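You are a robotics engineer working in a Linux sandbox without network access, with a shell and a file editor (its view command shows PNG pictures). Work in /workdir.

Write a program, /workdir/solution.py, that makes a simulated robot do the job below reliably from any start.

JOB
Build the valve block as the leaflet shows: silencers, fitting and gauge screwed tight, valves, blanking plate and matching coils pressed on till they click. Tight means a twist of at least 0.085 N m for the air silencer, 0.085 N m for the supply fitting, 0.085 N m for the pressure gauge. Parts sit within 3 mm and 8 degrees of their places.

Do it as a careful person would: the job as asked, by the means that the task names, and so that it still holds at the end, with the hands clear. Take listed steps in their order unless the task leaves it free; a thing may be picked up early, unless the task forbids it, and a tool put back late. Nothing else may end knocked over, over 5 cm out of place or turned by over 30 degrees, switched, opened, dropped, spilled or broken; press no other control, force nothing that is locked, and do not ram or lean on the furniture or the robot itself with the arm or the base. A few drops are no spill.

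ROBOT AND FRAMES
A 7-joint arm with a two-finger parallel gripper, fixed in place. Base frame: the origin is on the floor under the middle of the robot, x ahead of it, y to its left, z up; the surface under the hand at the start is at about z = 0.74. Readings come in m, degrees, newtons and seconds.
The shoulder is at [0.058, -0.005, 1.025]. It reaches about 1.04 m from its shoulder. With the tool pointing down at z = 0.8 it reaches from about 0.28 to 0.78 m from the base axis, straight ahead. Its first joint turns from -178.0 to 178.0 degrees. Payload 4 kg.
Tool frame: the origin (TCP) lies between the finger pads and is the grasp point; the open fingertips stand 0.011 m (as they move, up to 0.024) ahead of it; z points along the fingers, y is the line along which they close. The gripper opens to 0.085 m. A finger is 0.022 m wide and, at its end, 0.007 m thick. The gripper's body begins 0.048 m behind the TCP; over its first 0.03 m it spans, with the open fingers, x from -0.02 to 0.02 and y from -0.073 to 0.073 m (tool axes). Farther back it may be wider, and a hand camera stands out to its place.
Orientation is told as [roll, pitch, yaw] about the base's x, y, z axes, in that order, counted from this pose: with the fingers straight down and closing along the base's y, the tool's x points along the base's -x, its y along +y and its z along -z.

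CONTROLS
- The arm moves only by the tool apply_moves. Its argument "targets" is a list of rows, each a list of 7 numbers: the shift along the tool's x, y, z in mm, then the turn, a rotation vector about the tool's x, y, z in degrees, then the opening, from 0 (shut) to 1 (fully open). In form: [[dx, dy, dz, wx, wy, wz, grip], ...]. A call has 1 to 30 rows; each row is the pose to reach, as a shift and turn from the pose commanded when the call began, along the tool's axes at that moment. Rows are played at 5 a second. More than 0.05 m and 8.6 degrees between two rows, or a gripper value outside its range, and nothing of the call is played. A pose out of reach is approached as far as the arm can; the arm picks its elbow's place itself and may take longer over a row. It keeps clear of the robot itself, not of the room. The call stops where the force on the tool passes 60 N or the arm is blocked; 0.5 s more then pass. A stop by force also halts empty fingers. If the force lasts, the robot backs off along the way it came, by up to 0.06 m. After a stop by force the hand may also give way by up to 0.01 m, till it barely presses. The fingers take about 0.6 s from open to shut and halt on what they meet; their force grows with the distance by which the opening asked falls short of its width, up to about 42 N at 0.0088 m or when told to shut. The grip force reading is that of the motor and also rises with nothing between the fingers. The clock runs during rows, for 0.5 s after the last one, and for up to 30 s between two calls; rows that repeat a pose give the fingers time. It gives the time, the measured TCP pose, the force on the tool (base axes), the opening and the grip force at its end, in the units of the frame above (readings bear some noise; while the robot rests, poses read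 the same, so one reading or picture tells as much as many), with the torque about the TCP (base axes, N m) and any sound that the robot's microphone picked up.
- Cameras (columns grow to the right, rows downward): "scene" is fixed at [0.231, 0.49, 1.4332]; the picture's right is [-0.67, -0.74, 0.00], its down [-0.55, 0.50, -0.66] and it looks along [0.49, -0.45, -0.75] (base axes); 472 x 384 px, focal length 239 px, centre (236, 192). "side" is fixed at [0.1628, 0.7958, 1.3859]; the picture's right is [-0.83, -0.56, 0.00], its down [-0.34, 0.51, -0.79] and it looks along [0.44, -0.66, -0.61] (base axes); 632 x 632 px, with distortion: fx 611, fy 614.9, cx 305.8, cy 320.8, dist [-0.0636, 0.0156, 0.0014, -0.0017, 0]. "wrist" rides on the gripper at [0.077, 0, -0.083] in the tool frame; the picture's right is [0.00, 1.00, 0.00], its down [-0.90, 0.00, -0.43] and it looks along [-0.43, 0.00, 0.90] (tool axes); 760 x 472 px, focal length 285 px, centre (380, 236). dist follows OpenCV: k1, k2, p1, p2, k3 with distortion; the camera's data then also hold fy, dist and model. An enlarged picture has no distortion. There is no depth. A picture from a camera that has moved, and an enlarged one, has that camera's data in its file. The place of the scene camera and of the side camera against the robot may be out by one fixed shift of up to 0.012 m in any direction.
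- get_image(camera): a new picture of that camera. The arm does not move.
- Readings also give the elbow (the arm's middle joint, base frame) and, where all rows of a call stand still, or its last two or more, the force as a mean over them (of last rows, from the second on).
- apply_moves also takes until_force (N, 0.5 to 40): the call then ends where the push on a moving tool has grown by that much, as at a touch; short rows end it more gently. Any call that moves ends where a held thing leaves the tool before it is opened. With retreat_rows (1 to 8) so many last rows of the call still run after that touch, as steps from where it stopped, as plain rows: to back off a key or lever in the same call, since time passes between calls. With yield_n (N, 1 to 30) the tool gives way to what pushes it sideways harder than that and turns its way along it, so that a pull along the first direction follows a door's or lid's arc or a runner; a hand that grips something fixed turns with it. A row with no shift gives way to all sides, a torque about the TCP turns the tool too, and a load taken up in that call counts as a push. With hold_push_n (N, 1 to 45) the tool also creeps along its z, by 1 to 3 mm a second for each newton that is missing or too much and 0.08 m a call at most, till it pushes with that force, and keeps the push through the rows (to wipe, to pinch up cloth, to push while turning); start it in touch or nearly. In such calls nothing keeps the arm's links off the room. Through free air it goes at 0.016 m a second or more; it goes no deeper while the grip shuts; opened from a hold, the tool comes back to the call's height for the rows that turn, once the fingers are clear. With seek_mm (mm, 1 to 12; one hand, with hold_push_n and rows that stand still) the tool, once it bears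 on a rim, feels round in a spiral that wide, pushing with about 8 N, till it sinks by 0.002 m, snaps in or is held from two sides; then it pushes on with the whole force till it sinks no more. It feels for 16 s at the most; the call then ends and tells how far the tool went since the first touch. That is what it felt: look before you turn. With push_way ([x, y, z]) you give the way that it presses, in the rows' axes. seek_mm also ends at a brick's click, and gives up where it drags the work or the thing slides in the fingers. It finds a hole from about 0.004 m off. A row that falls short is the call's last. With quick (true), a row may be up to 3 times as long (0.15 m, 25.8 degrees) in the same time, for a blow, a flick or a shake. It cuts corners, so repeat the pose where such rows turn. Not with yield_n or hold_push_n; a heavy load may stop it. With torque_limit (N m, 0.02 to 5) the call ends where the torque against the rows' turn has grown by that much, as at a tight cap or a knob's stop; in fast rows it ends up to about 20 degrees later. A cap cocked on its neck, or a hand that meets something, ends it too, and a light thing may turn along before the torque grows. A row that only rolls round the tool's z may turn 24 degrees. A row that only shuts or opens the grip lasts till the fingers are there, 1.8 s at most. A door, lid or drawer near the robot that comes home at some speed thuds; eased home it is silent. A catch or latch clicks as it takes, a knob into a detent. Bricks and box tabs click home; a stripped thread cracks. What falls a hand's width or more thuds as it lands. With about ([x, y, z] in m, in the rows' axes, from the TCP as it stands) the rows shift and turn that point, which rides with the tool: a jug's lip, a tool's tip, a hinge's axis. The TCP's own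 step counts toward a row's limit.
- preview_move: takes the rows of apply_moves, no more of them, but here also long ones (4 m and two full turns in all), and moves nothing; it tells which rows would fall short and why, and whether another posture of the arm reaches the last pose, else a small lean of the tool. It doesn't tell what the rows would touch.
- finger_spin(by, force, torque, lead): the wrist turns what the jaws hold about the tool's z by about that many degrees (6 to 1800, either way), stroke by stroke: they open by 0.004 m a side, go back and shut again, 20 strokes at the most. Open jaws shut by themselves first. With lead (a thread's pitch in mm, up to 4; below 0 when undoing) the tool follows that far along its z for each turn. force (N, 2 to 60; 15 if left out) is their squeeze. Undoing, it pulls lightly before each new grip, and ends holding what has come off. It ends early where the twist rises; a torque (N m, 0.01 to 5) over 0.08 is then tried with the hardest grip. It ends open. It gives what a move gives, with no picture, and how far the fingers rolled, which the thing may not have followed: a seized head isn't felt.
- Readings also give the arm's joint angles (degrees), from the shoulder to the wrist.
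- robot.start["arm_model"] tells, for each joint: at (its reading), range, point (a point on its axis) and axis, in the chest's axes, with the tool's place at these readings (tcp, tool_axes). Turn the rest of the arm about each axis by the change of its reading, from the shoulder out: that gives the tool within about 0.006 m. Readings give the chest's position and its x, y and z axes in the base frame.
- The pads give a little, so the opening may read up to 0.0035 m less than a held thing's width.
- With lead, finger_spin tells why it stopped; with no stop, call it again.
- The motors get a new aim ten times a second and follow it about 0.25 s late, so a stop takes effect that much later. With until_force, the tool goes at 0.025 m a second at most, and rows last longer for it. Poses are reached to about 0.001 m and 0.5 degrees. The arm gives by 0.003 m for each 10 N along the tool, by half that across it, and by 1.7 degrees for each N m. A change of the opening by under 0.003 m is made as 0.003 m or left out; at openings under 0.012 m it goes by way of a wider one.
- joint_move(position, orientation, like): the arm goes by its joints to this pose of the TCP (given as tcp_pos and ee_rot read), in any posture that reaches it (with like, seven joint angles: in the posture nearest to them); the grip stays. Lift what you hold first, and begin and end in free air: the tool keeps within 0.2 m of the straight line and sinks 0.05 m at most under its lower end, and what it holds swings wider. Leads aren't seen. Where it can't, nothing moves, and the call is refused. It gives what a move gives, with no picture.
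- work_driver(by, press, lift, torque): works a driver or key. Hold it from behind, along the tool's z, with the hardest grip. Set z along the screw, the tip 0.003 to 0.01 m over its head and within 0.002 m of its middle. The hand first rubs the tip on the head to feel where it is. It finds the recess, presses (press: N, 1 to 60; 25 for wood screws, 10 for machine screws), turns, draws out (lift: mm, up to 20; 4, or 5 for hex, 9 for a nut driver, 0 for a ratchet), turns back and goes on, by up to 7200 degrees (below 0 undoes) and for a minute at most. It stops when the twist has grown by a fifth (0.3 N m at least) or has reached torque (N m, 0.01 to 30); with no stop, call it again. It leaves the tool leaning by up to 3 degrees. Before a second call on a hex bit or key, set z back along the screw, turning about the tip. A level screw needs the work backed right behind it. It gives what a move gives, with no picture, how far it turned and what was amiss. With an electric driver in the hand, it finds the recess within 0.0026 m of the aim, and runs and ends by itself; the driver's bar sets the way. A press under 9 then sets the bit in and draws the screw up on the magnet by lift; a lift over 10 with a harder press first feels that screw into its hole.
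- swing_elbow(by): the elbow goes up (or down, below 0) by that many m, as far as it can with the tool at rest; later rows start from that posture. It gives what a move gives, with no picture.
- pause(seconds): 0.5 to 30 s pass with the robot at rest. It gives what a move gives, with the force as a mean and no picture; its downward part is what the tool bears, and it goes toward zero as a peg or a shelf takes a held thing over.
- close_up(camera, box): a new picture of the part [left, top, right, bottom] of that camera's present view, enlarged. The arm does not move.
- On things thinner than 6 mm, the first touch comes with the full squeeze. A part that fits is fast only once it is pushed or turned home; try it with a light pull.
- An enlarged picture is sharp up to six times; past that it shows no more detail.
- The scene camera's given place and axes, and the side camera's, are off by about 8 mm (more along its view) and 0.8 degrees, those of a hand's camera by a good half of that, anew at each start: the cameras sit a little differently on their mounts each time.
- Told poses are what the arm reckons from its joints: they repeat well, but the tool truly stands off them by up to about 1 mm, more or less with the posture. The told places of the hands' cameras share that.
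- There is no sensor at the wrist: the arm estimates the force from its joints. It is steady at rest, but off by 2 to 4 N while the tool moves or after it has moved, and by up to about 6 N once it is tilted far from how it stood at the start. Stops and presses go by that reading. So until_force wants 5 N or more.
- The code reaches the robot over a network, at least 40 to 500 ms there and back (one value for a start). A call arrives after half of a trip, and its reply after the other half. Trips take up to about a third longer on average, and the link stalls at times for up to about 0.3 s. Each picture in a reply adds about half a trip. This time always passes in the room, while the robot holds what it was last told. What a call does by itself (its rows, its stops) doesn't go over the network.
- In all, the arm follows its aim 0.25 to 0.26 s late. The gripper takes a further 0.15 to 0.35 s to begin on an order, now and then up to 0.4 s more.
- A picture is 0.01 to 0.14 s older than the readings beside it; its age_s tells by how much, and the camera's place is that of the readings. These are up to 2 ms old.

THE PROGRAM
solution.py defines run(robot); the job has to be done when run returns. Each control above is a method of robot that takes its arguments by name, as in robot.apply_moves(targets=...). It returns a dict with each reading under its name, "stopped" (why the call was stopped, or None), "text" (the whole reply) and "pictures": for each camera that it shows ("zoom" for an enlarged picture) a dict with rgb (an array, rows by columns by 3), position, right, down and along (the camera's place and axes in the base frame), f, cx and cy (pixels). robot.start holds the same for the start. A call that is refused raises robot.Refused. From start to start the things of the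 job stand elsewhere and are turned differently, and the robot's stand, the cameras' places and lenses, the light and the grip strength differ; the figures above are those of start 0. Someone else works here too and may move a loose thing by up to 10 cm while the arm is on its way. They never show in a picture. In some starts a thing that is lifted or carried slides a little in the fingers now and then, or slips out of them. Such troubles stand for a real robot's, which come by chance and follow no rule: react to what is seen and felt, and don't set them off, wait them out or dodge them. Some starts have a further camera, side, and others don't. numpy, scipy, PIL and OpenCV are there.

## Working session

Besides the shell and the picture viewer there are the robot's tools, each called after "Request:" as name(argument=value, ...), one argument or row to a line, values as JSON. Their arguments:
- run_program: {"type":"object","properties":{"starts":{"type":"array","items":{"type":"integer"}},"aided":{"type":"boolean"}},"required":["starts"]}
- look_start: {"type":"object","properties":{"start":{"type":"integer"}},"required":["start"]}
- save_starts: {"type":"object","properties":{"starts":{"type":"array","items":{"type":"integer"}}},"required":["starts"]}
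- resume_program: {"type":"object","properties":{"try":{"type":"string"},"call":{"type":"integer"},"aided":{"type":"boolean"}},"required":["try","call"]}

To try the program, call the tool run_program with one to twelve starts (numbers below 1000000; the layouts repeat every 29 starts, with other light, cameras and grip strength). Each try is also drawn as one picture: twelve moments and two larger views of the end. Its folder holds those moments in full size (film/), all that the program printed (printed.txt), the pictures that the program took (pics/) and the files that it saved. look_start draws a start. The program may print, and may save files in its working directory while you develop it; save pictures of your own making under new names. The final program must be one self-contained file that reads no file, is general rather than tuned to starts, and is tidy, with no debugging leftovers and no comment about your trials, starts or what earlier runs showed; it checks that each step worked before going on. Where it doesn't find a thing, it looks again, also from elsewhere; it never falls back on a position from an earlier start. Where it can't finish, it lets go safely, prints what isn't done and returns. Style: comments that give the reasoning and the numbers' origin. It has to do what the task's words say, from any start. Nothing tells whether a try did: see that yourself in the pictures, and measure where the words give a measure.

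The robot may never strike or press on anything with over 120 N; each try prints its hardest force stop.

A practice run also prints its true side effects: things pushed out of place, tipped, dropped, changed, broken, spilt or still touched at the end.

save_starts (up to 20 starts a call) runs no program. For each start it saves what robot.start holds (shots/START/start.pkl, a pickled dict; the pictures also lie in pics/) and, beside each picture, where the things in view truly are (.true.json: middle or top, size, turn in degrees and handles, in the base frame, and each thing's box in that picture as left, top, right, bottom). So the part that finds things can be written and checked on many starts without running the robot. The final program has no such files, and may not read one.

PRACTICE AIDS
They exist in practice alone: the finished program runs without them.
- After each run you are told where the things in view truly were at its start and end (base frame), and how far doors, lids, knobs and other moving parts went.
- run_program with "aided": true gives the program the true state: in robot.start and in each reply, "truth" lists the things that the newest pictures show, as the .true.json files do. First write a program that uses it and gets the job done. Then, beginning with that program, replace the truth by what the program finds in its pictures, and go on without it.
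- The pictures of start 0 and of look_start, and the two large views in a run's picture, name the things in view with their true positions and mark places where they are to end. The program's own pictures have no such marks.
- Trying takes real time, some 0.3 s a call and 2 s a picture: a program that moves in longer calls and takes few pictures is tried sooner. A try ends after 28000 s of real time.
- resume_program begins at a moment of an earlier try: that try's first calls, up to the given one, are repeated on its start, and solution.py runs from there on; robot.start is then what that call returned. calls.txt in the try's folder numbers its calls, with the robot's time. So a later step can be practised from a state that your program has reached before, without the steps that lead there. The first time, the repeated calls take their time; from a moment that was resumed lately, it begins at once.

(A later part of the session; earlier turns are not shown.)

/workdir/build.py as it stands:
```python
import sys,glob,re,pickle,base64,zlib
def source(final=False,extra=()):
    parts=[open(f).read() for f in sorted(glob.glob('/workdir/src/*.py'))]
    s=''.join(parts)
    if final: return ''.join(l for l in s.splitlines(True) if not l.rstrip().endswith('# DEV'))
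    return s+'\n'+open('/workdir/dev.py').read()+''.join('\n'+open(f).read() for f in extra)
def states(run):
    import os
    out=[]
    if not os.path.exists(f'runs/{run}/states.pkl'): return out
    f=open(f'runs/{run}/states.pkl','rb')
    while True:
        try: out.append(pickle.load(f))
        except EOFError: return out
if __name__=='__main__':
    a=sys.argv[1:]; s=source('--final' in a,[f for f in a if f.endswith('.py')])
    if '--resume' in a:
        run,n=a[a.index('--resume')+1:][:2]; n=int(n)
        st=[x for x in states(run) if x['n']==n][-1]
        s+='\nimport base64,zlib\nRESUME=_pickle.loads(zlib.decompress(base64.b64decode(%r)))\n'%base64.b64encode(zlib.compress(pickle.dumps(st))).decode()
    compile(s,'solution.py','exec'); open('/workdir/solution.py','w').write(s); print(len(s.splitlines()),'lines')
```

View /workdir/runs/034_start5009/film.png

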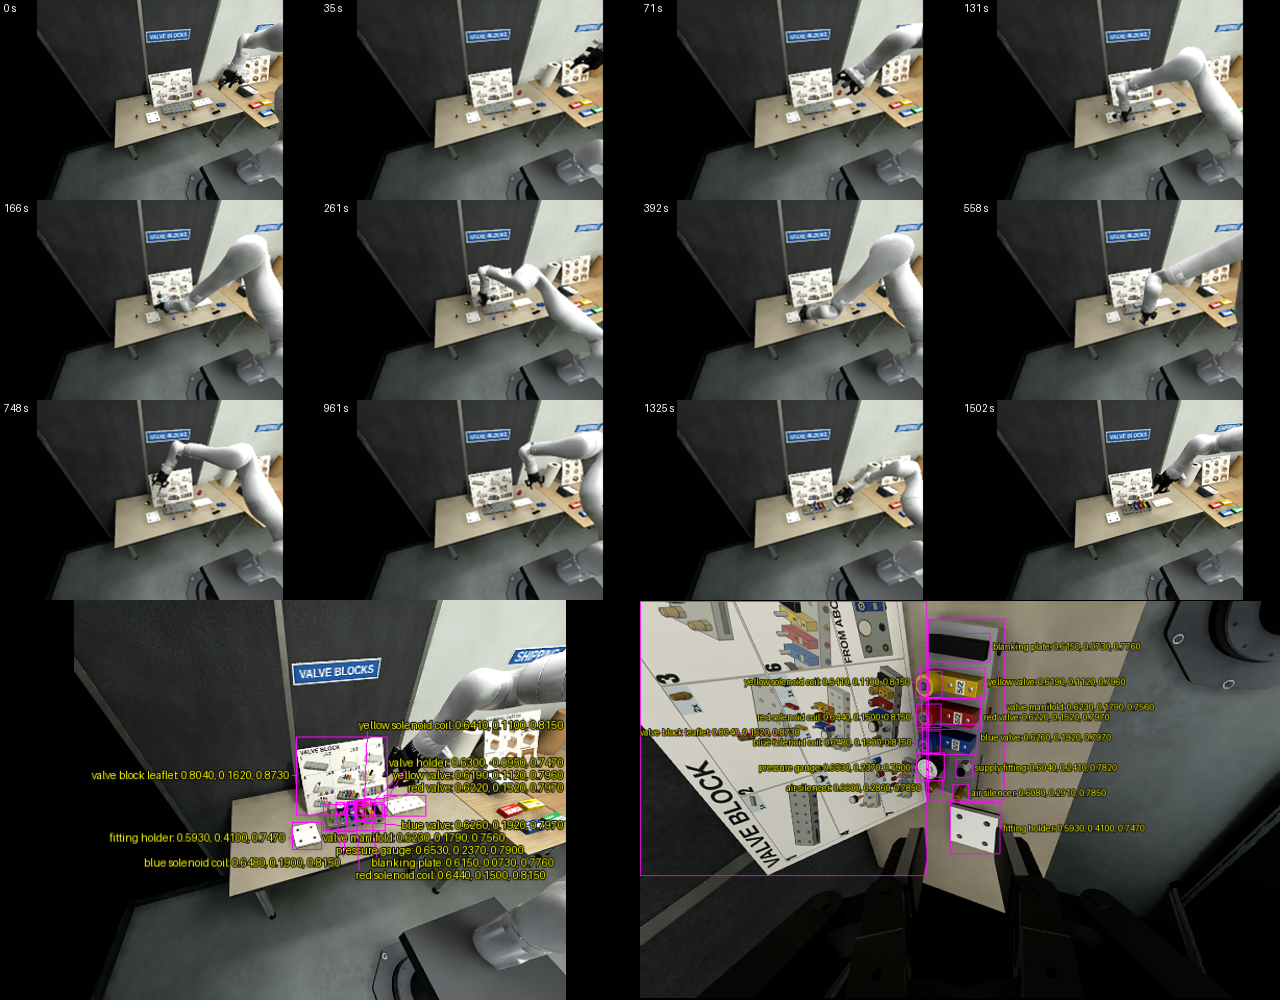

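Request:
run_program(
  starts=[5010,5011,5012,5013,5014,5015,5016,5017,5018,5019],
)

```text
start 5010: the program ran to its end; ended at 1577 s after 750 calls; force stops 0; side effects: none; picture: runs/035_start5010/film.png
truly, at the start (base frame, m): valve manifold middle [0.648, 0.064, 0.756], turned -88.0 degrees; air silencer middle [0.643, 0.432, 0.748], turned -123.0 degrees; air silencer middle [0.471, 0.108, 0.748], turned -130.0 degrees; supply fitting middle [0.668, 0.3, 0.749], turned -39.0 degrees; pressure gauge middle [0.549, 0.135, 0.76], turned 53.0 degrees; blue valve middle [0.441, -0.164, 0.75], turned 120.0 degrees; red valve middle [0.552, -0.315, 0.75], turned -37.0 degrees; yellow valve middle [0.507, -0.025, 0.75], turned 9.0 degrees; blanking plate middle [0.804, -0.256, 0.752], turned -67.0 degrees; blue solenoid coil middle [0.52, -0.224, 0.753], turned -13.0 degrees; red solenoid coil middle [0.779, -0.188, 0.753], turned 53.0 degrees; yellow solenoid coil middle [0.724, -0.288, 0.753], turned -33.0 degrees; valve holder middle [0.628, -0.195, 0.747], turned -90.0 degrees
truly, at the end (base frame, m): valve manifold middle [0.647, 0.065, 0.756], turned -89.0 degrees; air silencer middle [0.673, 0.175, 0.785], turned -28.0 degrees; air silencer middle [0.621, 0.175, 0.785], turned 92.0 degrees; supply fitting middle [0.621, 0.125, 0.782], turned 90.0 degrees; pressure gauge middle [0.671, 0.125, 0.79], turned -150.0 degrees; blue valve middle [0.648, 0.078, 0.796], turned -89.0 degrees; red valve middle [0.649, 0.038, 0.796], turned -89.0 degrees; yellow valve middle [0.649, -0.002, 0.796], turned -89.0 degrees; blanking plate middle [0.649, -0.042, 0.776], turned -89.0 degrees; blue solenoid coil middle [0.67, 0.078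, 0.815], turned 15.0 degrees; red solenoid coil middle [0.671, 0.038, 0.815], turned 107.0 degrees; yellow solenoid coil middle [0.671, -0.002, 0.815], turned -3.0 degrees; valve holder middle [0.627, -0.195, 0.747], turned -91.0 degrees; valve block leaflet middle [0.813, 0.075, 0.873], turned -90.0 degrees
Looking again: the silencer 2 slipped out of the fingers.
Looking again: the red valve slipped out of the fingers.
Looking again: the yellow valve slipped out of the fingers.
The valve block is built.

start 5011: the program ran to its end; ended at 1244 s after 584 calls; force stops 0; side effects: none; picture: runs/035_start5011/film.png
truly, at the start (base frame, m): valve manifold middle [0.645, 0.186, 0.756], turned -85.0 degrees; air silencer middle [0.484, 0.28, 0.748], turned -67.0 degrees; air silencer middle [0.542, 0.289, 0.748], turned -26.0 degrees; supply fitting middle [0.497, 0.169, 0.749], turned -153.0 degrees; pressure gauge middle [0.723, 0.467, 0.76], turned 54.0 degrees; blue valve middle [0.682, -0.021, 0.75], turned 165.0 degrees; red valve middle [0.764, -0.26, 0.75], turned 42.0 degrees; yellow valve middle [0.495, -0.075, 0.75], turned 63.0 degrees; blanking plate middle [0.465, 0.051, 0.752], turned -106.0 degrees; blue solenoid coil middle [0.518, -0.02, 0.753], turned -90.0 degrees; red solenoid coil middle [0.551, 0.149, 0.753], turned -142.0 degrees; yellow solenoid coil middle [0.489, -0.169, 0.753], turned -36.0 degrees; fitting holder middle [0.593, 0.41, 0.747], turned -90.0 degrees
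truly, at the end (base frame, m): valve manifold middle [0.645, 0.186, 0.756], turned -85.0 degrees; air silencer middle [0.612, 0.294, 0.785], turned 159.0 degrees; air silencer middle [0.664, 0.298, 0.785], turned 129.0 degrees; supply fitting middle [0.616, 0.244, 0.782], turned 95.0 degrees; pressure gauge middle [0.666, 0.248, 0.79], turned 125.0 degrees; blue valve middle [0.646, 0.199, 0.797], turned -85.0 degrees; red valve middle [0.649, 0.159, 0.797], turned -85.0 degrees; yellow valve middle [0.652, 0.12, 0.797], turned -85.0 degrees; blanking plate middle [0.655, 0.08, 0.776], turned -85.0 degrees; blue solenoid coil middle [0.668, 0.201, 0.815], turned -58.0 degrees; red solenoid coil middle [0.671, 0.161, 0.815], turned -119.0 degrees; yellow solenoid coil middle [0.674, 0.121, 0.815], turned -9.0 degrees; valve holder middle [0.628, -0.095, 0.747], turned -90.0 degrees; valve block leaflet middle [0.817, 0.141, 0.873], turned -90.0 degrees
Looking again: the red coil is not as it was.
The valve block is built.

start 5012: the program ran to its end; ended at 1707 s after 661 calls; force stops 0; side effects: none; picture: runs/035_start5012/film.png
truly, at the start (base frame, m): valve manifold middle [0.748, 0.053, 0.756], turned -85.0 degrees; air silencer middle [0.768, 0.359, 0.748], turned 42.0 degrees; air silencer middle [0.638, 0.003, 0.748], turned -103.0 degrees; supply fitting middle [0.609, 0.26, 0.749], turned -144.0 degrees; pressure gauge middle [0.652, 0.395, 0.76], turned 156.0 degrees; blue valve middle [0.899, -0.22, 0.75], turned -31.0 degrees; red valve middle [0.617, -0.107, 0.75], turned 120.0 degrees; yellow valve middle [0.834, -0.356, 0.75], turned -158.0 degrees; blanking plate middle [0.598, 0.105, 0.752], turned 128.0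 degrees; blue solenoid coil middle [0.591, -0.309, 0.753], turned 50.0 degrees; red solenoid coil middle [0.579, -0.226, 0.753], turned 121.0 degrees; yellow solenoid coil middle [0.65, -0.25, 0.753], turned -29.0 degrees; valve holder middle [0.728, -0.195, 0.747], turned -90.0 degrees
truly, at the end (base frame, m): valve manifold middle [0.75, 0.053, 0.756], turned -85.0 degrees; air silencer middle [0.768, 0.165, 0.785], turned 127.0 degrees; air silencer middle [0.716, 0.161, 0.785], turned 96.0 degrees; supply fitting middle [0.72, 0.111, 0.782], turned 5.0 degrees; pressure gauge middle [0.77, 0.115, 0.79], turned -180.0 degrees; blue valve middle [0.75, 0.066, 0.796], turned -85.0 degrees; red valve middle [0.754, 0.026, 0.796], turned -85.0 degrees; yellow valve middle [0.757, -0.014, 0.796], turned -85.0 degrees; blanking plate middle [0.76, -0.053, 0.776], turned 95.0 degrees; blue solenoid coil middle [0.772, 0.068, 0.815], turned 119.0 degrees; red solenoid coil middle [0.776, 0.028, 0.815], turned 94.0 degrees; yellow solenoid coil middle [0.779, -0.012, 0.815], turned 7.0 degrees; valve block leaflet middle [0.917, 0.07, 0.873], turned -90.0 degrees; valve holder middle [0.725, -0.193, 0.747], turned -92.0 degrees
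Looking again: the silencer 1 is not as it was.
The valve block is built.

start 5013: the program ran to its end; ended at 1481 s after 636 calls; force stops 0; side effects: none; picture: runs/035_start5013/film.png
truly, at the start (base frame, m): valve manifold middle [0.746, 0.026, 0.756], turned -86.0 degrees; air silencer middle [0.807, 0.374, 0.748], turned -111.0 degrees; air silencer middle [0.589, 0.262, 0.748], turned 151.0 degrees; supply fitting middle [0.561, -0.056, 0.749], turned -8.0 degrees; pressure gauge middle [0.61, 0.355, 0.76], turned -89.0 degrees; blue valve middle [0.816, -0.284, 0.752], turned 1.0 degrees; red valve middle [0.592, -0.151, 0.75], turned -55.0 degrees; yellow valve middle [0.651, -0.292, 0.75], turned -4.0 degrees; blanking plate middle [0.602, 0.036, 0.752], turned 103.0 degrees; blue solenoid coil middle [0.559, -0.299, 0.753], turned -93.0 degrees; red solenoid coil middle [0.842, -0.402, 0.753], turned 40.0 degrees; yellow solenoid coil middle [0.626, -0.38, 0.753], turned 44.0 degrees
truly, at the end (base frame, m): valve manifold middle [0.738, 0.023, 0.756], turned -90.0 degrees; air silencer middle [0.766, 0.133, 0.785], turned -180.0 degrees; air silencer middle [0.714, 0.133, 0.785], turned 90.0 degrees; supply fitting middle [0.714, 0.083, 0.782], turned 90.0 degrees; pressure gauge middle [0.764, 0.083, 0.79], turned 105.0 degrees; blue valve middle [0.74, 0.036, 0.796], turned -90.0 degrees; red valve middle [0.74, -0.004, 0.797], turned -90.0 degrees; yellow valve middle [0.74, -0.044, 0.797], turned -90.0 degrees; blanking plate middle [0.739, -0.084, 0.776], turned 90.0 degrees; blue solenoid coil middle [0.762, 0.036, 0.815], turned -30.0 degrees; red solenoid coil middle [0.762, -0.004, 0.815], turned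 -16.0 degrees; yellow solenoid coil middle [0.762, -0.044, 0.815], turned 74.0 degrees; valve holder middle [0.745, -0.221, 0.747], turned -88.0 degrees; valve block leaflet middle [0.917, 0.02, 0.873], turned -90.0 degrees
The valve block is built.

start 5014: the program ran to its end; ended at 1356 s after 574 calls; force stops 0; side effects: none; picture: runs/035_start5014/film.png
truly, at the start (base frame, m): valve manifold middle [0.636, 0.12, 0.756], turned -90.0 degrees; air silencer middle [0.694, 0.382, 0.748], turned 5.0 degrees; air silencer middle [0.621, 0.48, 0.748], turned -154.0 degrees; supply fitting middle [0.659, 0.282, 0.749], turned 170.0 degrees; pressure gauge middle [0.538, 0.251, 0.76], turned -47.0 degrees; blue valve middle [0.51, -0.029, 0.75], turned 107.0 degrees; red valve middle [0.508, -0.322, 0.75], turned 55.0 degrees; yellow valve middle [0.508, 0.122, 0.75], turned -157.0 degrees; blanking plate middle [0.757, -0.167, 0.752], turned 7.0 degrees; blue solenoid coil middle [0.673, -0.283, 0.753], turned 33.0 degrees; red solenoid coil middle [0.514, -0.191, 0.753], turned 146.0 degrees; yellow solenoid coil middle [0.508, -0.125, 0.753], turned -120.0 degrees; valve holder middle [0.628, -0.145, 0.747], turned -90.0 degrees; valve block leaflet middle [0.817, 0.12, 0.873], turned -90.0 degrees
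truly, at the end (base frame, m): valve manifold middle [0.637, 0.121, 0.756], turned -90.0 degrees; air silencer middle [0.611, 0.23, 0.785], turned 30.0 degrees; air silencer middle [0.663, 0.231, 0.785], turned -145.0 degrees; supply fitting middle [0.612, 0.18, 0.782], turned 91.0 degrees; pressure gauge middle [0.662, 0.181, 0.79], turned -137.0 degrees; blue valve middle [0.639, 0.134, 0.796], turned -90.0 degrees; red valve middle [0.639, 0.094, 0.797], turned -90.0 degrees; yellow valve middle [0.639, 0.054, 0.797], turned -90.0 degrees; blanking plate middle [0.639, 0.014, 0.776], turned 90.0 degrees; blue solenoid coil middle [0.661, 0.134, 0.815], turned 60.0 degrees; red solenoid coil middle [0.661, 0.094, 0.815], turned -179.0 degrees; yellow solenoid coil middle [0.661, 0.054, 0.815], turned -89.0 degrees; valve holder middle [0.627, -0.145, 0.747], turned -90.0 degrees; valve block leaflet middle [0.817, 0.12, 0.873], turned -90.0 degrees
The valve block is built.

start 5015: the program ran to its end; ended at 1763 s after 793 calls; force stops 0; side effects: none; picture: runs/035_start5015/film.png
truly, at the start (base frame, m): valve manifold middle [0.701, 0.012, 0.756], turned -89.0 degrees; air silencer middle [0.704, 0.36, 0.748], turned -52.0 degrees; air silencer middle [0.602, 0.046, 0.748], turned -149.0 degrees; supply fitting middle [0.726, 0.234, 0.749], turned 164.0 degrees; pressure gauge middle [0.543, 0.115, 0.76], turned 148.0 degrees; blue valve middle [0.579, -0.054, 0.75], turned 31.0 degrees; red valve middle [0.535, -0.418, 0.75], turned 142.0 degrees; yellow valve middle [0.493, -0.023, 0.75], turned -122.0 degrees; blanking plate middle [0.681, -0.254, 0.759], turned -86.0 degrees; blue solenoid coil middle [0.774, -0.287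, 0.753], turned 133.0 degrees; red solenoid coil middle [0.517, -0.141, 0.753], turned 134.0 degrees; yellow solenoid coil middle [0.577, -0.18, 0.753], turned -53.0 degrees; valve holder middle [0.683, -0.277, 0.747], turned -86.0 degrees
truly, at the end (base frame, m): valve manifold middle [0.669, 0.079, 0.756], turned -83.0 degrees; air silencer middle [0.631, 0.185, 0.785], turned 167.0 degrees; air silencer middle [0.682, 0.192, 0.785], turned 129.0 degrees; supply fitting middle [0.637, 0.135, 0.782], turned 68.0 degrees; pressure gauge middle [0.687, 0.142, 0.79], turned -177.0 degrees; blue valve middle [0.669, 0.092, 0.796], turned -83.0 degrees; red valve middle [0.675, 0.052, 0.796], turned -83.0 degrees; yellow valve middle [0.68, 0.013, 0.796], turned -83.0 degrees; blanking plate middle [0.684, -0.027, 0.776], turned -83.0 degrees; blue solenoid coil middle [0.691, 0.095, 0.815], turned 83.0 degrees; red solenoid coil middle [0.696, 0.055, 0.815], turned 173.0 degrees; yellow solenoid coil middle [0.701, 0.016, 0.815], turned -53.0 degrees; valve block leaflet middle [0.864, 0.013, 0.873], turned -90.0 degrees; fitting holder middle [0.625, 0.294, 0.747], turned -75.0 degrees; valve holder middle [0.681, -0.277, 0.747], turned -85.0 degrees
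Looking again: the silencer 1 did not go into its place.
Looking again: the silencer 1 slipped out of the fingers.
Looking again: the silencer 1 has slid too far in the fingers.
Looking again: the blue coil slipped out of the fingers.
The valve block is built.

start 5016: the program ran to its end; ended at 1425 s after 584 calls; force stops 0; side effects: none; picture: runs/035_start5016/film.png
truly, at the start (base frame, m): valve manifold middle [0.686, 0.17, 0.756], turned -90.0 degrees; air silencer middle [0.728, 0.364, 0.748], turned -167.0 degrees; air silencer middle [0.604, 0.269, 0.748], turned -174.0 degrees; supply fitting middle [0.554, 0.336, 0.749], turned 177.0 degrees; pressure gauge middle [0.561, 0.11, 0.76], turned 5.0 degrees; blue valve middle [0.8, -0.168, 0.75], turned -131.0 degrees; red valve middle [0.593, -0.134, 0.75], turned -79.0 degrees; yellow valve middle [0.663, -0.257, 0.75], turned -36.0 degrees; blanking plate middle [0.581, 0.195, 0.752], turned 60.0 degrees; blue solenoid coil middle [0.59, -0.032, 0.753], turned -106.0 degrees; red solenoid coil middle [0.588, 0.028, 0.753], turned 145.0 degrees; yellow solenoid coil middle [0.568, -0.239, 0.753], turned 22.0 degrees
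truly, at the end (base frame, m): valve manifold middle [0.687, 0.17, 0.756], turned -90.0 degrees; air silencer middle [0.714, 0.28, 0.785], turned -180.0 degrees; air silencer middle [0.662, 0.28, 0.785], turned 122.0 degrees; supply fitting middle [0.662, 0.23, 0.782], turned 61.0 degrees; pressure gauge middle [0.712, 0.23, 0.79], turned 177.0 degrees; blue valve middle [0.689, 0.183, 0.796], turned -90.0 degrees; red valve middle [0.689, 0.143, 0.796], turned -90.0 degrees; yellow valve middle [0.689, 0.103, 0.796], turned -90.0 degrees; blanking plate middle [0.689, 0.063, 0.776], turned 90.0 degrees; blue solenoid coil middle [0.711, 0.183, 0.815], turned -108.0 degrees; red solenoid coil middle [0.711, 0.143, 0.815], turned 151.0 degrees; yellow solenoid coil middle [0.711, 0.103, 0.815], turned 50.0 degrees; valve holder middle [0.678, -0.097, 0.747], turned -90.0 degrees; valve block leaflet middle [0.865, 0.267, 0.873], turned -91.0 degrees; fitting holder middle [0.643, 0.41, 0.747], turned -90.0 degrees
The valve block is built.

start 5017: the program ran to its end; ended at 1779 s after 877 calls; force stops 0; side effects: none; picture: runs/035_start5017/film.png
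truly, at the start (base frame, m): valve manifold middle [0.631, 0.19, 0.756], turned 46.0 degrees; air silencer middle [0.612, 0.355, 0.748], turned -112.0 degrees; air silencer middle [0.648, 0.559, 0.748], turned 143.0 degrees; supply fitting middle [0.548, 0.348, 0.749], turned 96.0 degrees; pressure gauge middle [0.566, 0.559, 0.76], turned -76.0 degrees; blue valve middle [0.743, -0.219, 0.75], turned -105.0 degrees; red valve middle [0.625, -0.168, 0.751], turned -139.0 degrees; yellow valve middle [0.862, -0.08, 0.75], turned 175.0 degrees; blanking plate middle [0.678, -0.022, 0.759], turned -90.0 degrees; blue solenoid coil middle [0.563, -0.062, 0.753], turned -53.0 degrees; red solenoid coil middle [0.536, 0.024, 0.753], turned 11.0 degrees; yellow solenoid coil middle [0.593, 0.022, 0.753], turned 118.0 degrees
truly, at the end (base frame, m): valve manifold middle [0.631, 0.189, 0.756], turned 46.0 degrees; air silencer middle [0.534, 0.13, 0.785], turned 110.0 degrees; air silencer middle [0.572, 0.094, 0.785], turned 170.0 degrees; supply fitting middle [0.607, 0.129, 0.782], turned -164.0 degrees; pressure gauge middle [0.571, 0.164, 0.79], turned -77.0 degrees; blue valve middle [0.621, 0.181, 0.797], turned 46.0 degrees; red valve middle [0.649, 0.21, 0.796], turned 46.0 degrees; yellow valve middle [0.677, 0.238, 0.797], turned 46.0 degrees; blanking plate middle [0.704, 0.267, 0.776], turned -134.0 degrees; blue solenoid coil middle [0.605, 0.196, 0.815], turned -33.0 degrees; red solenoid coil middle [0.633, 0.225, 0.815], turned 29.0 degrees; yellow solenoid coil middle [0.661, 0.254, 0.815], turned 136.0 degrees; valve holder middle [0.678, -0.044, 0.747], turned -90.0 degrees; valve block leaflet middle [0.867, 0.22, 0.873], turned -90.0 degrees
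Looking again: the yellow valve slipped out of the fingers.
Looking again: the yellow valve did not click.
Looking again: the yellow valve did not click.
Looking again: the yellow valve does not sit right.
The valve block is built.

start 5018: the program ran to its end; ended at 1639 s after 635 calls; force stops 0; side effects: none; picture: runs/035_start5018/film.png
truly, at the start (base frame, m): valve manifold middle [0.697, 0.125, 0.756], turned 85.0 degrees; air silencer middle [0.55, 0.505, 0.748], turned -169.0 degrees; air silencer middle [0.846, 0.408, 0.748], turned 58.0 degrees; supply fitting middle [0.6, 0.272, 0.749], turned 7.0 degrees; pressure gauge middle [0.699, 0.513, 0.76], turned 73.0 degrees; blue valve middle [0.686, -0.324, 0.75], turned -94.0 degrees; red valve middle [0.571, -0.057, 0.75], turned 35.0 degrees; yellow valve middle [0.556, 0.122, 0.75], turned 33.0 degrees; blanking plate middle [0.793, -0.189, 0.752], turned 149.0 degrees; blue solenoid coil middle [0.541, -0.163, 0.753], turned 22.0 degrees; red solenoid coil middle [0.604, -0.261, 0.753], turned 154.0 degrees; yellow solenoid coil middle [0.548, -0.261, 0.753], turned 73.0 degrees; fitting holder middle [0.643, 0.36, 0.747], turned -90.0 degrees
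truly, at the end (base frame, m): valve manifold middle [0.695, 0.124, 0.756], turned 85.0 degrees; air silencer middle [0.658, 0.017, 0.785], turned 85.0 degrees; air silencer middle [0.71, 0.012, 0.785], turned 85.0 degrees; supply fitting middle [0.715, 0.062, 0.782], turned 85.0 degrees; pressure gauge middle [0.665, 0.066, 0.79], turned 87.0 degrees; blue valve middle [0.693, 0.111, 0.796], turned 85.0 degrees; red valve middle [0.697, 0.151, 0.796], turned 85.0 degrees; yellow valve middle [0.7, 0.191, 0.796], turned 85.0 degrees; blanking plate middle [0.703, 0.23, 0.776], turned 85.0 degrees; blue solenoid coil middle [0.671, 0.113, 0.815], turned 41.0 degrees; red solenoid coil middle [0.675, 0.153, 0.815], turned 176.0 degrees; yellow solenoid coil middle [0.678, 0.193, 0.815], turned 115.0 degrees; valve block leaflet middle [0.872, 0.141, 0.873], turned -90.0 degrees; valve holder middle [0.677, -0.144, 0.747], turned -90.0 degrees; fitting holder middle [0.643, 0.36, 0.747], turned -90.0 degrees
The valve block is built.

start 5019: the program ran to its end; ended at 1427 s after 617 calls; force stops 0; side effects: none; picture: runs/035_start5019/film.png
truly, at the start (base frame, m): valve manifold middle [0.673, 0.047, 0.756], turned -100.0 degrees; air silencer middle [0.696, 0.331, 0.748], turned -91.0 degrees; air silencer middle [0.535, 0.178, 0.748], turned 109.0 degrees; supply fitting middle [0.538, 0.076, 0.749], turned -130.0 degrees; pressure gauge middle [0.582, 0.381, 0.76], turned 79.0 degrees; blue valve middle [0.769, -0.409, 0.75], turned 20.0 degrees; red valve middle [0.53, -0.107, 0.75], turned -114.0 degrees; yellow valve middle [0.569, -0.194, 0.75], turned -2.0 degrees; blanking plate middle [0.531, -0.284, 0.752], turned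 117.0 degrees; blue solenoid coil middle [0.527, 0.122, 0.753], turned -111.0 degrees; red solenoid coil middle [0.539, 0.003, 0.753], turned 21.0 degrees; yellow solenoid coil middle [0.483, -0.212, 0.753], turned -85.0 degrees; fitting holder middle [0.643, 0.26, 0.747], turned -90.0 degrees; valve block leaflet middle [0.861, 0.041, 0.873], turned -90.0 degrees; valve holder middle [0.678, -0.245, 0.747], turned -90.0 degrees
truly, at the end (base frame, m): valve manifold middle [0.667, 0.046, 0.756], turned -98.0 degrees; air silencer middle [0.709, 0.151, 0.785], turned 112.0 degrees; air silencer middle [0.658, 0.158, 0.785], turned 30.0 degrees; supply fitting middle [0.651, 0.109, 0.782], turned 54.0 degrees; pressure gauge middle [0.7, 0.102, 0.79], turned -159.0 degrees; blue valve middle [0.671, 0.059, 0.796], turned -98.0 degrees; red valve middle [0.665, 0.019, 0.796], turned -98.0 degrees; yellow valve middle [0.66, -0.021, 0.796], turned -98.0 degrees; blanking plate middle [0.654, -0.06, 0.776], turned 82.0 degrees; blue solenoid coil middle [0.693, 0.056, 0.815], turned -127.0 degrees; red solenoid coil middle [0.687, 0.016, 0.815], turned 9.0 degrees; yellow solenoid coil middle [0.682, -0.024, 0.815], turned -66.0 degrees; valve holder middle [0.699, -0.249, 0.747], turned -90.0 degrees; valve block leaflet middle [0.861, 0.041, 0.873], turned -90.0 degrees
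Looking again: the arm was stopped on its way.
Looking again: the red valve slipped out of the fingers.
The valve block is built.
```

```bash
cd /workdir; for s in 5015 5019 5017; do echo == $s; cat runs/035_start$s/printed.txt; ls runs/035_start$s/pics | wc -l; ls runs/035_start$s/film; done; sed -n 50,230p runs/035_start5015/calls.txt | awk '{printf "%s:%s:%s  ", $1,$2,$4; for(i=5;i<=NF;i++) printf "%s ", $i} END{print ""}'; ls runs/035_start5015/pics | sed -n 1,200p | grep png | tr '\n' ' '
```

```text
== 5015
Looking again: the silencer 1 did not go into its place.
Looking again: the silencer 1 slipped out of the fingers.
Looking again: the silencer 1 has slid too far in the fingers.
Looking again: the blue coil slipped out of the fingers.
The valve block is built.
422
00_0s.png
01_40s.png
02_114s.png
03_164s.png
04_258s.png
05_357s.png
06_461s.png
07_752s.png
08_1053s.png
09_1341s.png
10_1569s.png
11_1763s.png
== 5019
Looking again: the arm was stopped on its way.
Looking again: the red valve slipped out of the fingers.
The valve block is built.
318
00_0s.png
01_30s.png
02_66s.png
03_121s.png
04_154s.png
05_194s.png
06_358s.png
07_514s.png
08_645s.png
09_907s.png
10_1237s.png
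11_1427s.png
== 5017
Looking again: the yellow valve slipped out of the fingers.
Looking again: the yellow valve did not click.
Looking again: the yellow valve did not click.
Looking again: the yellow valve does not sit right.
The valve block is built.
448
00_0s.png
01_46s.png
02_70s.png
03_144s.png
04_237s.png
05_347s.png
06_481s.png
07_729s.png
08_972s.png
09_1328s.png
10_1568s.png
11_1779s.png
50:69.6:close_up  51:101.8:joint_move  52:104.0:joint_move  53:104.2:close_up  54:107.0:joint_move  55:107.1:close_up  56:114.0:joint_move  57:116.1:joint_move  58:116.2:close_up  59:118.6:joint_move  60:118.7:close_up  61:122.7:joint_move  62:122.8:close_up  63:125.2:joint_move  64:125.3:close_up  65:129.4:apply_moves  66:132.0:joint_move  67:134.5:joint_move  68:137.1:joint_move  69:137.2:close_up  70:138.3:apply_moves  71:139.9:apply_moves  72:141.7:apply_moves  73:142.9:apply_moves  74:144.1:joint_move  75:146.9:joint_move  76:149.6:joint_move  77:152.3:joint_move  78:155.1:joint_move  79:156.0:joint_move  80:156.1:close_up  81:157.2:apply_moves  82:158.3:apply_moves  83:160.0:apply_moves  84:161.0:apply_moves  85:163.8:joint_move  86:166.6:joint_move  87:169.2:joint_move  88:169.3:close_up  89:170.9:joint_move  90:171.1:close_up  91:173.5:joint_move  92:173.6:close_up  93:175.7:apply_moves  94:177.7:joint_move  95:177.8:close_up  96:178.9:apply_moves  97:180.4:apply_moves  98:182.3:apply_moves  99:183.7:apply_moves  100:183.8:close_up  101:185.0:joint_move  102:187.2:joint_move  103:188.9:joint_move  104:189.0:close_up  105:190.1:apply_moves  106:191.3:apply_moves  107:208.5:apply_moves  108:209.4:joint_move  109:210.4:apply_moves  110:211.3:joint_move  111:211.4:close_up  112:212.5:apply_moves  113:213.9:apply_moves  114:231.1:apply_moves  115:232.0:joint_move  116:233.2:apply_moves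  117:234.2:joint_move  118:234.3:close_up  119:236.0:joint_move  120:237.4:joint_move  121:237.6:close_up  122:239.4:joint_move  123:240.8:joint_move  124:240.9:close_up  125:242.0:apply_moves  126:243.4:apply_moves  127:257.8:apply_moves  128:258.7:joint_move  129:259.7:apply_moves  130:260.9:apply_moves  131:262.5:joint_move  132:263.7:apply_moves  133:267.8:apply_moves  134:272.2:apply_moves  135:273.6:apply_moves  136:274.5:apply_moves  137:276.0:apply_moves  138:277.8:apply_moves  139:278.9:apply_moves  140:280.6:joint_move  141:282.2:joint_move  142:282.3:close_up  143:284.6:joint_move  144:284.8:close_up  145:287.2:joint_move  146:289.6:joint_move  147:289.7:close_up  148:293.2:joint_move  149:295.3:joint_move  150:295.4:close_up  151:297.2:joint_move  152:297.3:close_up  153:300.1:joint_move  154:300.2:close_up  155:302.3:apply_moves  156:303.8:joint_move  157:305.3:joint_move  158:305.5:close_up  159:306.6:apply_moves  160:308.1:apply_moves  161:309.9:apply_moves  162:311.4:apply_moves  163:312.8:apply_moves  164:314.2:apply_moves  165:316.0:apply_moves  166:317.4:joint_move  167:318.7:joint_move  168:319.0:close_up  169:322.0:joint_move  170:322.1:close_up  171:324.1:joint_move  172:324.2:close_up  173:327.2:joint_move  174:330.1:joint_move  175:330.2:close_up  176:332.7:apply_moves  177:334.4:joint_move  178:334.5:close_up  179:335.4:apply_moves  180:337.0:apply_moves  181:339.0:apply_moves  182:340.2:apply_moves  183:341.4:joint_move  184:341.5:close_up  185:343.3:joint_move  186:345.4:joint_move  187:345.6:close_up  188:348.7:joint_move  189:348.8:close_up  190:351.3:joint_move  191:353.6:joint_move  192:353.7:close_up  193:357.1:joint_move  194:359.4:joint_move  195:359.6:close_up  196:362.0:apply_moves  197:363.1:joint_move  198:366.0:joint_move  199:367.1:joint_move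  200:367.2:close_up  201:368.3:apply_moves  202:369.5:apply_moves  203:371.8:apply_moves  204:372.8:apply_moves  205:373.8:apply_moves  206:375.9:joint_move  207:377.9:joint_move  208:378.0:close_up  209:380.7:joint_move  210:382.1:joint_move  211:382.2:close_up  212:384.9:joint_move  213:386.6:joint_move  214:388.3:joint_move  215:389.9:joint_move  216:390.0:close_up  217:390.3:close_up  218:392.8:joint_move  219:392.9:close_up  220:393.1:close_up  221:393.3:close_up  222:393.4:close_up  223:393.6:close_up  224:393.8:close_up  225:395.6:joint_move  226:397.4:joint_move  227:397.6:close_up  228:397.7:close_up  229:397.9:close_up  230:398.2:close_up  
000_scene.png 000_side.png 000_wrist.png 005_wrist.png 009_wrist.png 013_wrist.png 020_zoom.png 021_zoom.png 022_zoom.png 024_zoom.png 025_zoom.png 026_zoom.png 027_zoom.png 031_zoom.png 032_zoom.png 033_zoom.png 034_zoom.png 035_zoom.png 036_zoom.png 040_zoom.png 041_zoom.png 042_zoom.png 043_zoom.png 045_zoom.png 046_zoom.png 047_zoom.png 051_zoom.png 057_zoom.png 060_zoom.png 064_zoom.png 066_zoom.png 070_zoom.png 072_zoom.png 075_zoom.png 077_zoom.png 084_zoom.png 097_zoom.png 106_zoom.png 108_zoom.png 111_zoom.png 114_zoom.png 120_zoom.png 124_zoom.png 132_zoom.png 140_zoom.png 143_zoom.png 146_zoom.png 167_zoom.png 169_zoom.png 173_zoom.png 176_zoom.png 178_zoom.png 180_zoom.png 185_zoom.png 195_zoom.png 198_zoom.png 200_zoom.png 203_zoom.png 206_zoom.png 213_zoom.png 216_zoom.png 218_zoom.png 221_zoom.png 225_zoom.png 230_zoom.png 239_zoom.png 242_zoom.png 247_zoom.png 248_zoom.png 250_zoom.png 251_zoom.png 252_zoom.png 253_zoom.png 254_zoom.png 255_zoom.png 258_zoom.png 259_zoom.png 260_zoom.png 262_zoom.png 263_zoom.png 264_zoom.png 267_zoom.png 268_zoom.png 269_zoom.png 270_zoom.png 272_zoom.png 273_zoom.png 274_zoom.png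 278_zoom.png 280_zoom.png 283_zoom.png 285_zoom.png 289_zoom.png 299_zoom.png 308_zoom.png 310_zoom.png 312_zoom.png 315_zoom.png 320_zoom.png 324_zoom.png 
```

View /workdir/runs/035_start5015/film.png

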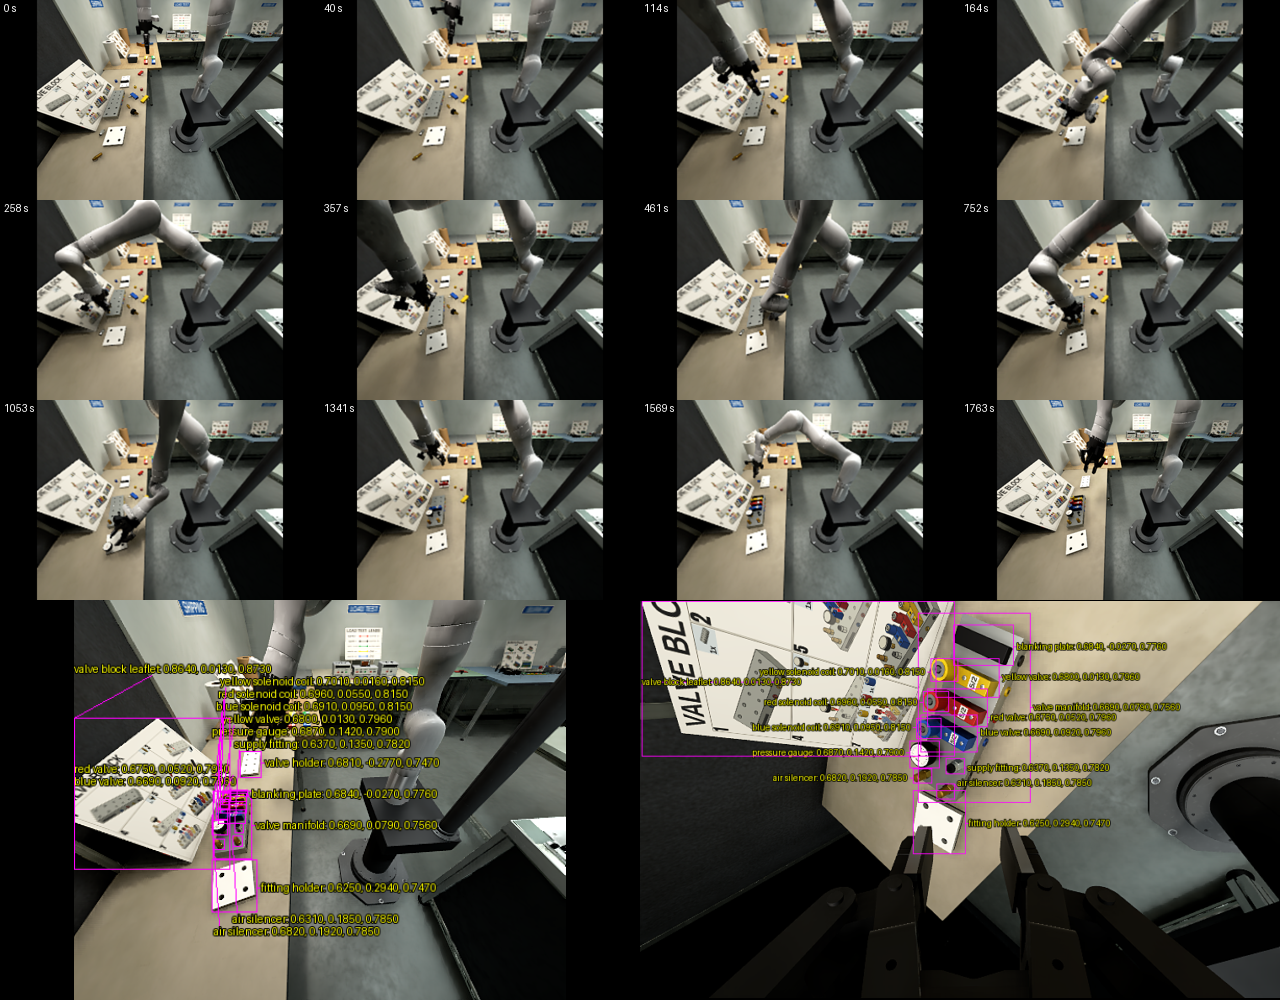

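```bash
cd /workdir && cat sheet.py | head -20; cat runs/035_start5015/pics/140_zoom.json | head -30; python3 - <<'EOF'
from PIL import Image, ImageDraw
import glob
d='runs/035_start5015/pics/'
ns=[106,108,111,114,120,124,132,140,143,146,167,169,173,176,178,180,185,195,198,200]
W,H=320,260
S=Image.new('RGB',(W*5,H*4))
for k,n in enumerate(ns):
    im=Image.open(d+f'{n:03d}_zoom.png'); im.thumbnail((W,H)); ImageDraw.Draw(im).text((3,3),str(n),fill=(255,0,255)); S.paste(im,(k%5*W,k//5*H))
S.save('v/s5015.png')
EOF
```

```text
import sys,cv2,numpy as np
def sheet(files,out,cols=3,w=None,labels=None):
    ims=[cv2.imread(f) if isinstance(f,str) else f for f in files]
    if w: ims=[cv2.resize(i,(w,int(i.shape[0]*w/i.shape[1])),interpolation=cv2.INTER_AREA if i.shape[1]>w else cv2.INTER_CUBIC) for i in ims]
    H=max(i.shape[0] for i in ims);W=max(i.shape[1] for i in ims)
    rows=(len(ims)+cols-1)//cols
    S=np.zeros((H*rows,W*cols,3),np.uint8)
    for k,i in enumerate(ims):
        i=i.copy()
        lab=labels[k] if labels else (files[k][-30:] if isinstance(files[k],str) else str(k))
        cv2.putText(i,lab,(4,14),0,0.45,(0,255,255),1)
        S[k//cols*H:k//cols*H+i.shape[0],k%cols*W:k%cols*W+i.shape[1]]=i
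    cv2.imwrite(out,S)
if __name__=='__main__':
    sheet(sys.argv[4:],sys.argv[1],int(sys.argv[2]),int(sys.argv[3]) or None)
{"position": [0.7634, 0.1886, 0.9121], "right": [0.8713, -0.4907, 0.0012], "down": [-0.4437, -0.7867, 0.4294], "along": [-0.2097, -0.3746, -0.9031], "f": 549.3, "cx": 365.6, "cy": 161.8, "age_s": 0.045}
```

View /workdir/v/s5015.png

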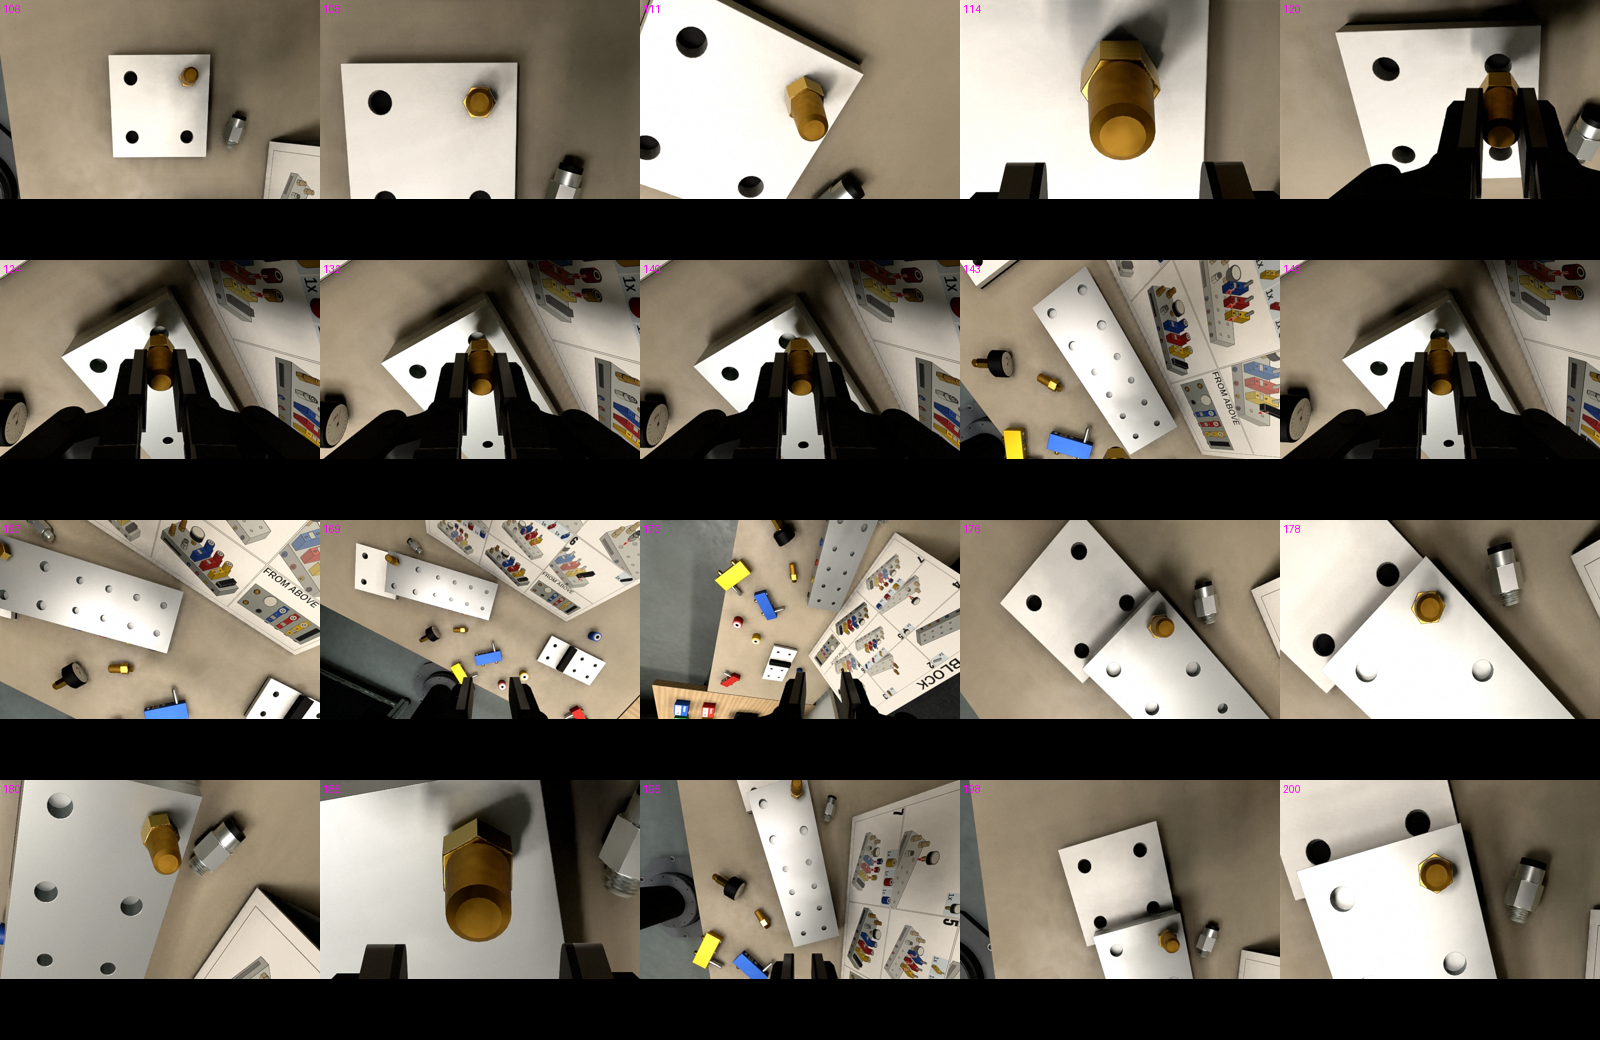

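```bash
cd /workdir && cat > solution.py <<'EOF'
def run(robot):
    print(robot.start["text"])
    r = robot.get_image(camera="wrist")
    for t in r.get("truth") or []:
        if any(k in str(t) for k in ("silencer", "manifold", "fitting holder")):
            print(t)
EOF
```

```text
(no output)
```

Request:
resume_program(
  try="035_start5015",
  call=106,
  aided=true,
)

```text
start 5015: the program ran to its end; ended at 192 s after 1 calls; force stops 0; side effects: vb silencer0 is still touched; picture: runs/036_start5015/film.png
truly, at the start (base frame, m): valve manifold middle [0.701, 0.012, 0.756], turned -89.0 degrees; air silencer middle [0.704, 0.36, 0.748], turned -52.0 degrees; air silencer middle [0.602, 0.046, 0.748], turned -149.0 degrees; supply fitting middle [0.726, 0.234, 0.749], turned 164.0 degrees; pressure gauge middle [0.543, 0.115, 0.76], turned 148.0 degrees; blue valve middle [0.579, -0.054, 0.75], turned 31.0 degrees; red valve middle [0.535, -0.418, 0.75], turned 142.0 degrees; yellow valve middle [0.493, -0.023, 0.75], turned -122.0 degrees; blanking plate middle [0.681, -0.254, 0.759], turned -86.0 degrees; blue solenoid coil middle [0.774, -0.287, 0.753], turned 133.0 degrees; red solenoid coil middle [0.517, -0.141, 0.753], turned 134.0 degrees; yellow solenoid coil middle [0.577, -0.18, 0.753], turned -53.0 degrees; valve holder middle [0.683, -0.277, 0.747], turned -86.0 degrees
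truly, at the end (base frame, m): valve manifold middle [0.701, 0.012, 0.756], turned -89.0 degrees; air silencer middle [0.726, 0.12, 0.793], turned 94.0 degrees; air silencer middle [0.602, 0.046, 0.748], turned -149.0 degrees; supply fitting middle [0.726, 0.234, 0.749], turned 164.0 degrees; pressure gauge middle [0.543, 0.115, 0.76], turned 148.0 degrees; blue valve middle [0.579, -0.054, 0.75], turned 31.0 degrees; red valve middle [0.535, -0.418, 0.75], turned 142.0 degrees; yellow valve middle [0.493, -0.023, 0.75], turned -122.0 degrees; blanking plate middle [0.681, -0.254, 0.759], turned -86.0 degrees; blue solenoid coil middle [0.774, -0.287, 0.753], turned 133.0 degrees; red solenoid coil middle [0.517, -0.141, 0.753], turned 134.0 degrees; yellow solenoid coil middle [0.577, -0.18, 0.753], turned -53.0 degrees; valve block leaflet middle [0.864, 0.013, 0.873], turned -90.0 degrees; fitting holder middle [0.643, 0.26, 0.747], turned -90.0 degrees; valve holder middle [0.683, -0.277, 0.747], turned -86.0 degrees
t: 191.3
tcp_pos: [0.7259, 0.1199, 0.8208]
ee_rot: [0.1, 0.0, -119.1]
force: [-0.2, -0.3, 0.7]
moment: [0.18, -0.08, 0.06]
gripper_width: 0.0152
grip_force: 43.9
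joint angles: [9.9, 62.8, -0.8, 43.2, 0.8, 73.9, 50.4]
elbow: [0.4301, 0.0588, 1.2171]
joints allow a turn about the tool's z of: [240.0, -140.0]
chest position: [-0.0002, 0.0001, 1.0249]
chest axes: [[1.0, 0.0, 0.0], [0.0, 1.0, 0.0], [0.0, 0.0, 1.0]]
stopped in row 1: the force on the tool changed by as much as was asked; the commanded pose now lies on the row's line, as far along as the tool got
{'name': 'valve manifold', 'centre': [0.701, 0.012, 0.756], 'size': [0.26, 0.093, 0.032], 'yaw': -89.0, 'tilt': 0, 'foot_top_z': [0.74, 0.772]}
{'name': 'air silencer', 'centre': [0.726, 0.12, 0.793], 'size': [0.02, 0.017, 0.042], 'yaw': 94.0, 'tilt': 1, 'foot_top_z': [0.772, 0.814]}
{'name': 'air silencer', 'centre': [0.602, 0.046, 0.748], 'size': [0.02, 0.017, 0.042], 'yaw': -149.0, 'tilt': 94, 'foot_top_z': [0.739, 0.758]}
{'name': 'fitting holder', 'centre': [0.643, 0.26, 0.747], 'size': [0.104, 0.104, 0.015], 'yaw': -90.0, 'tilt': 0, 'foot_top_z': [0.74, 0.755]}
```

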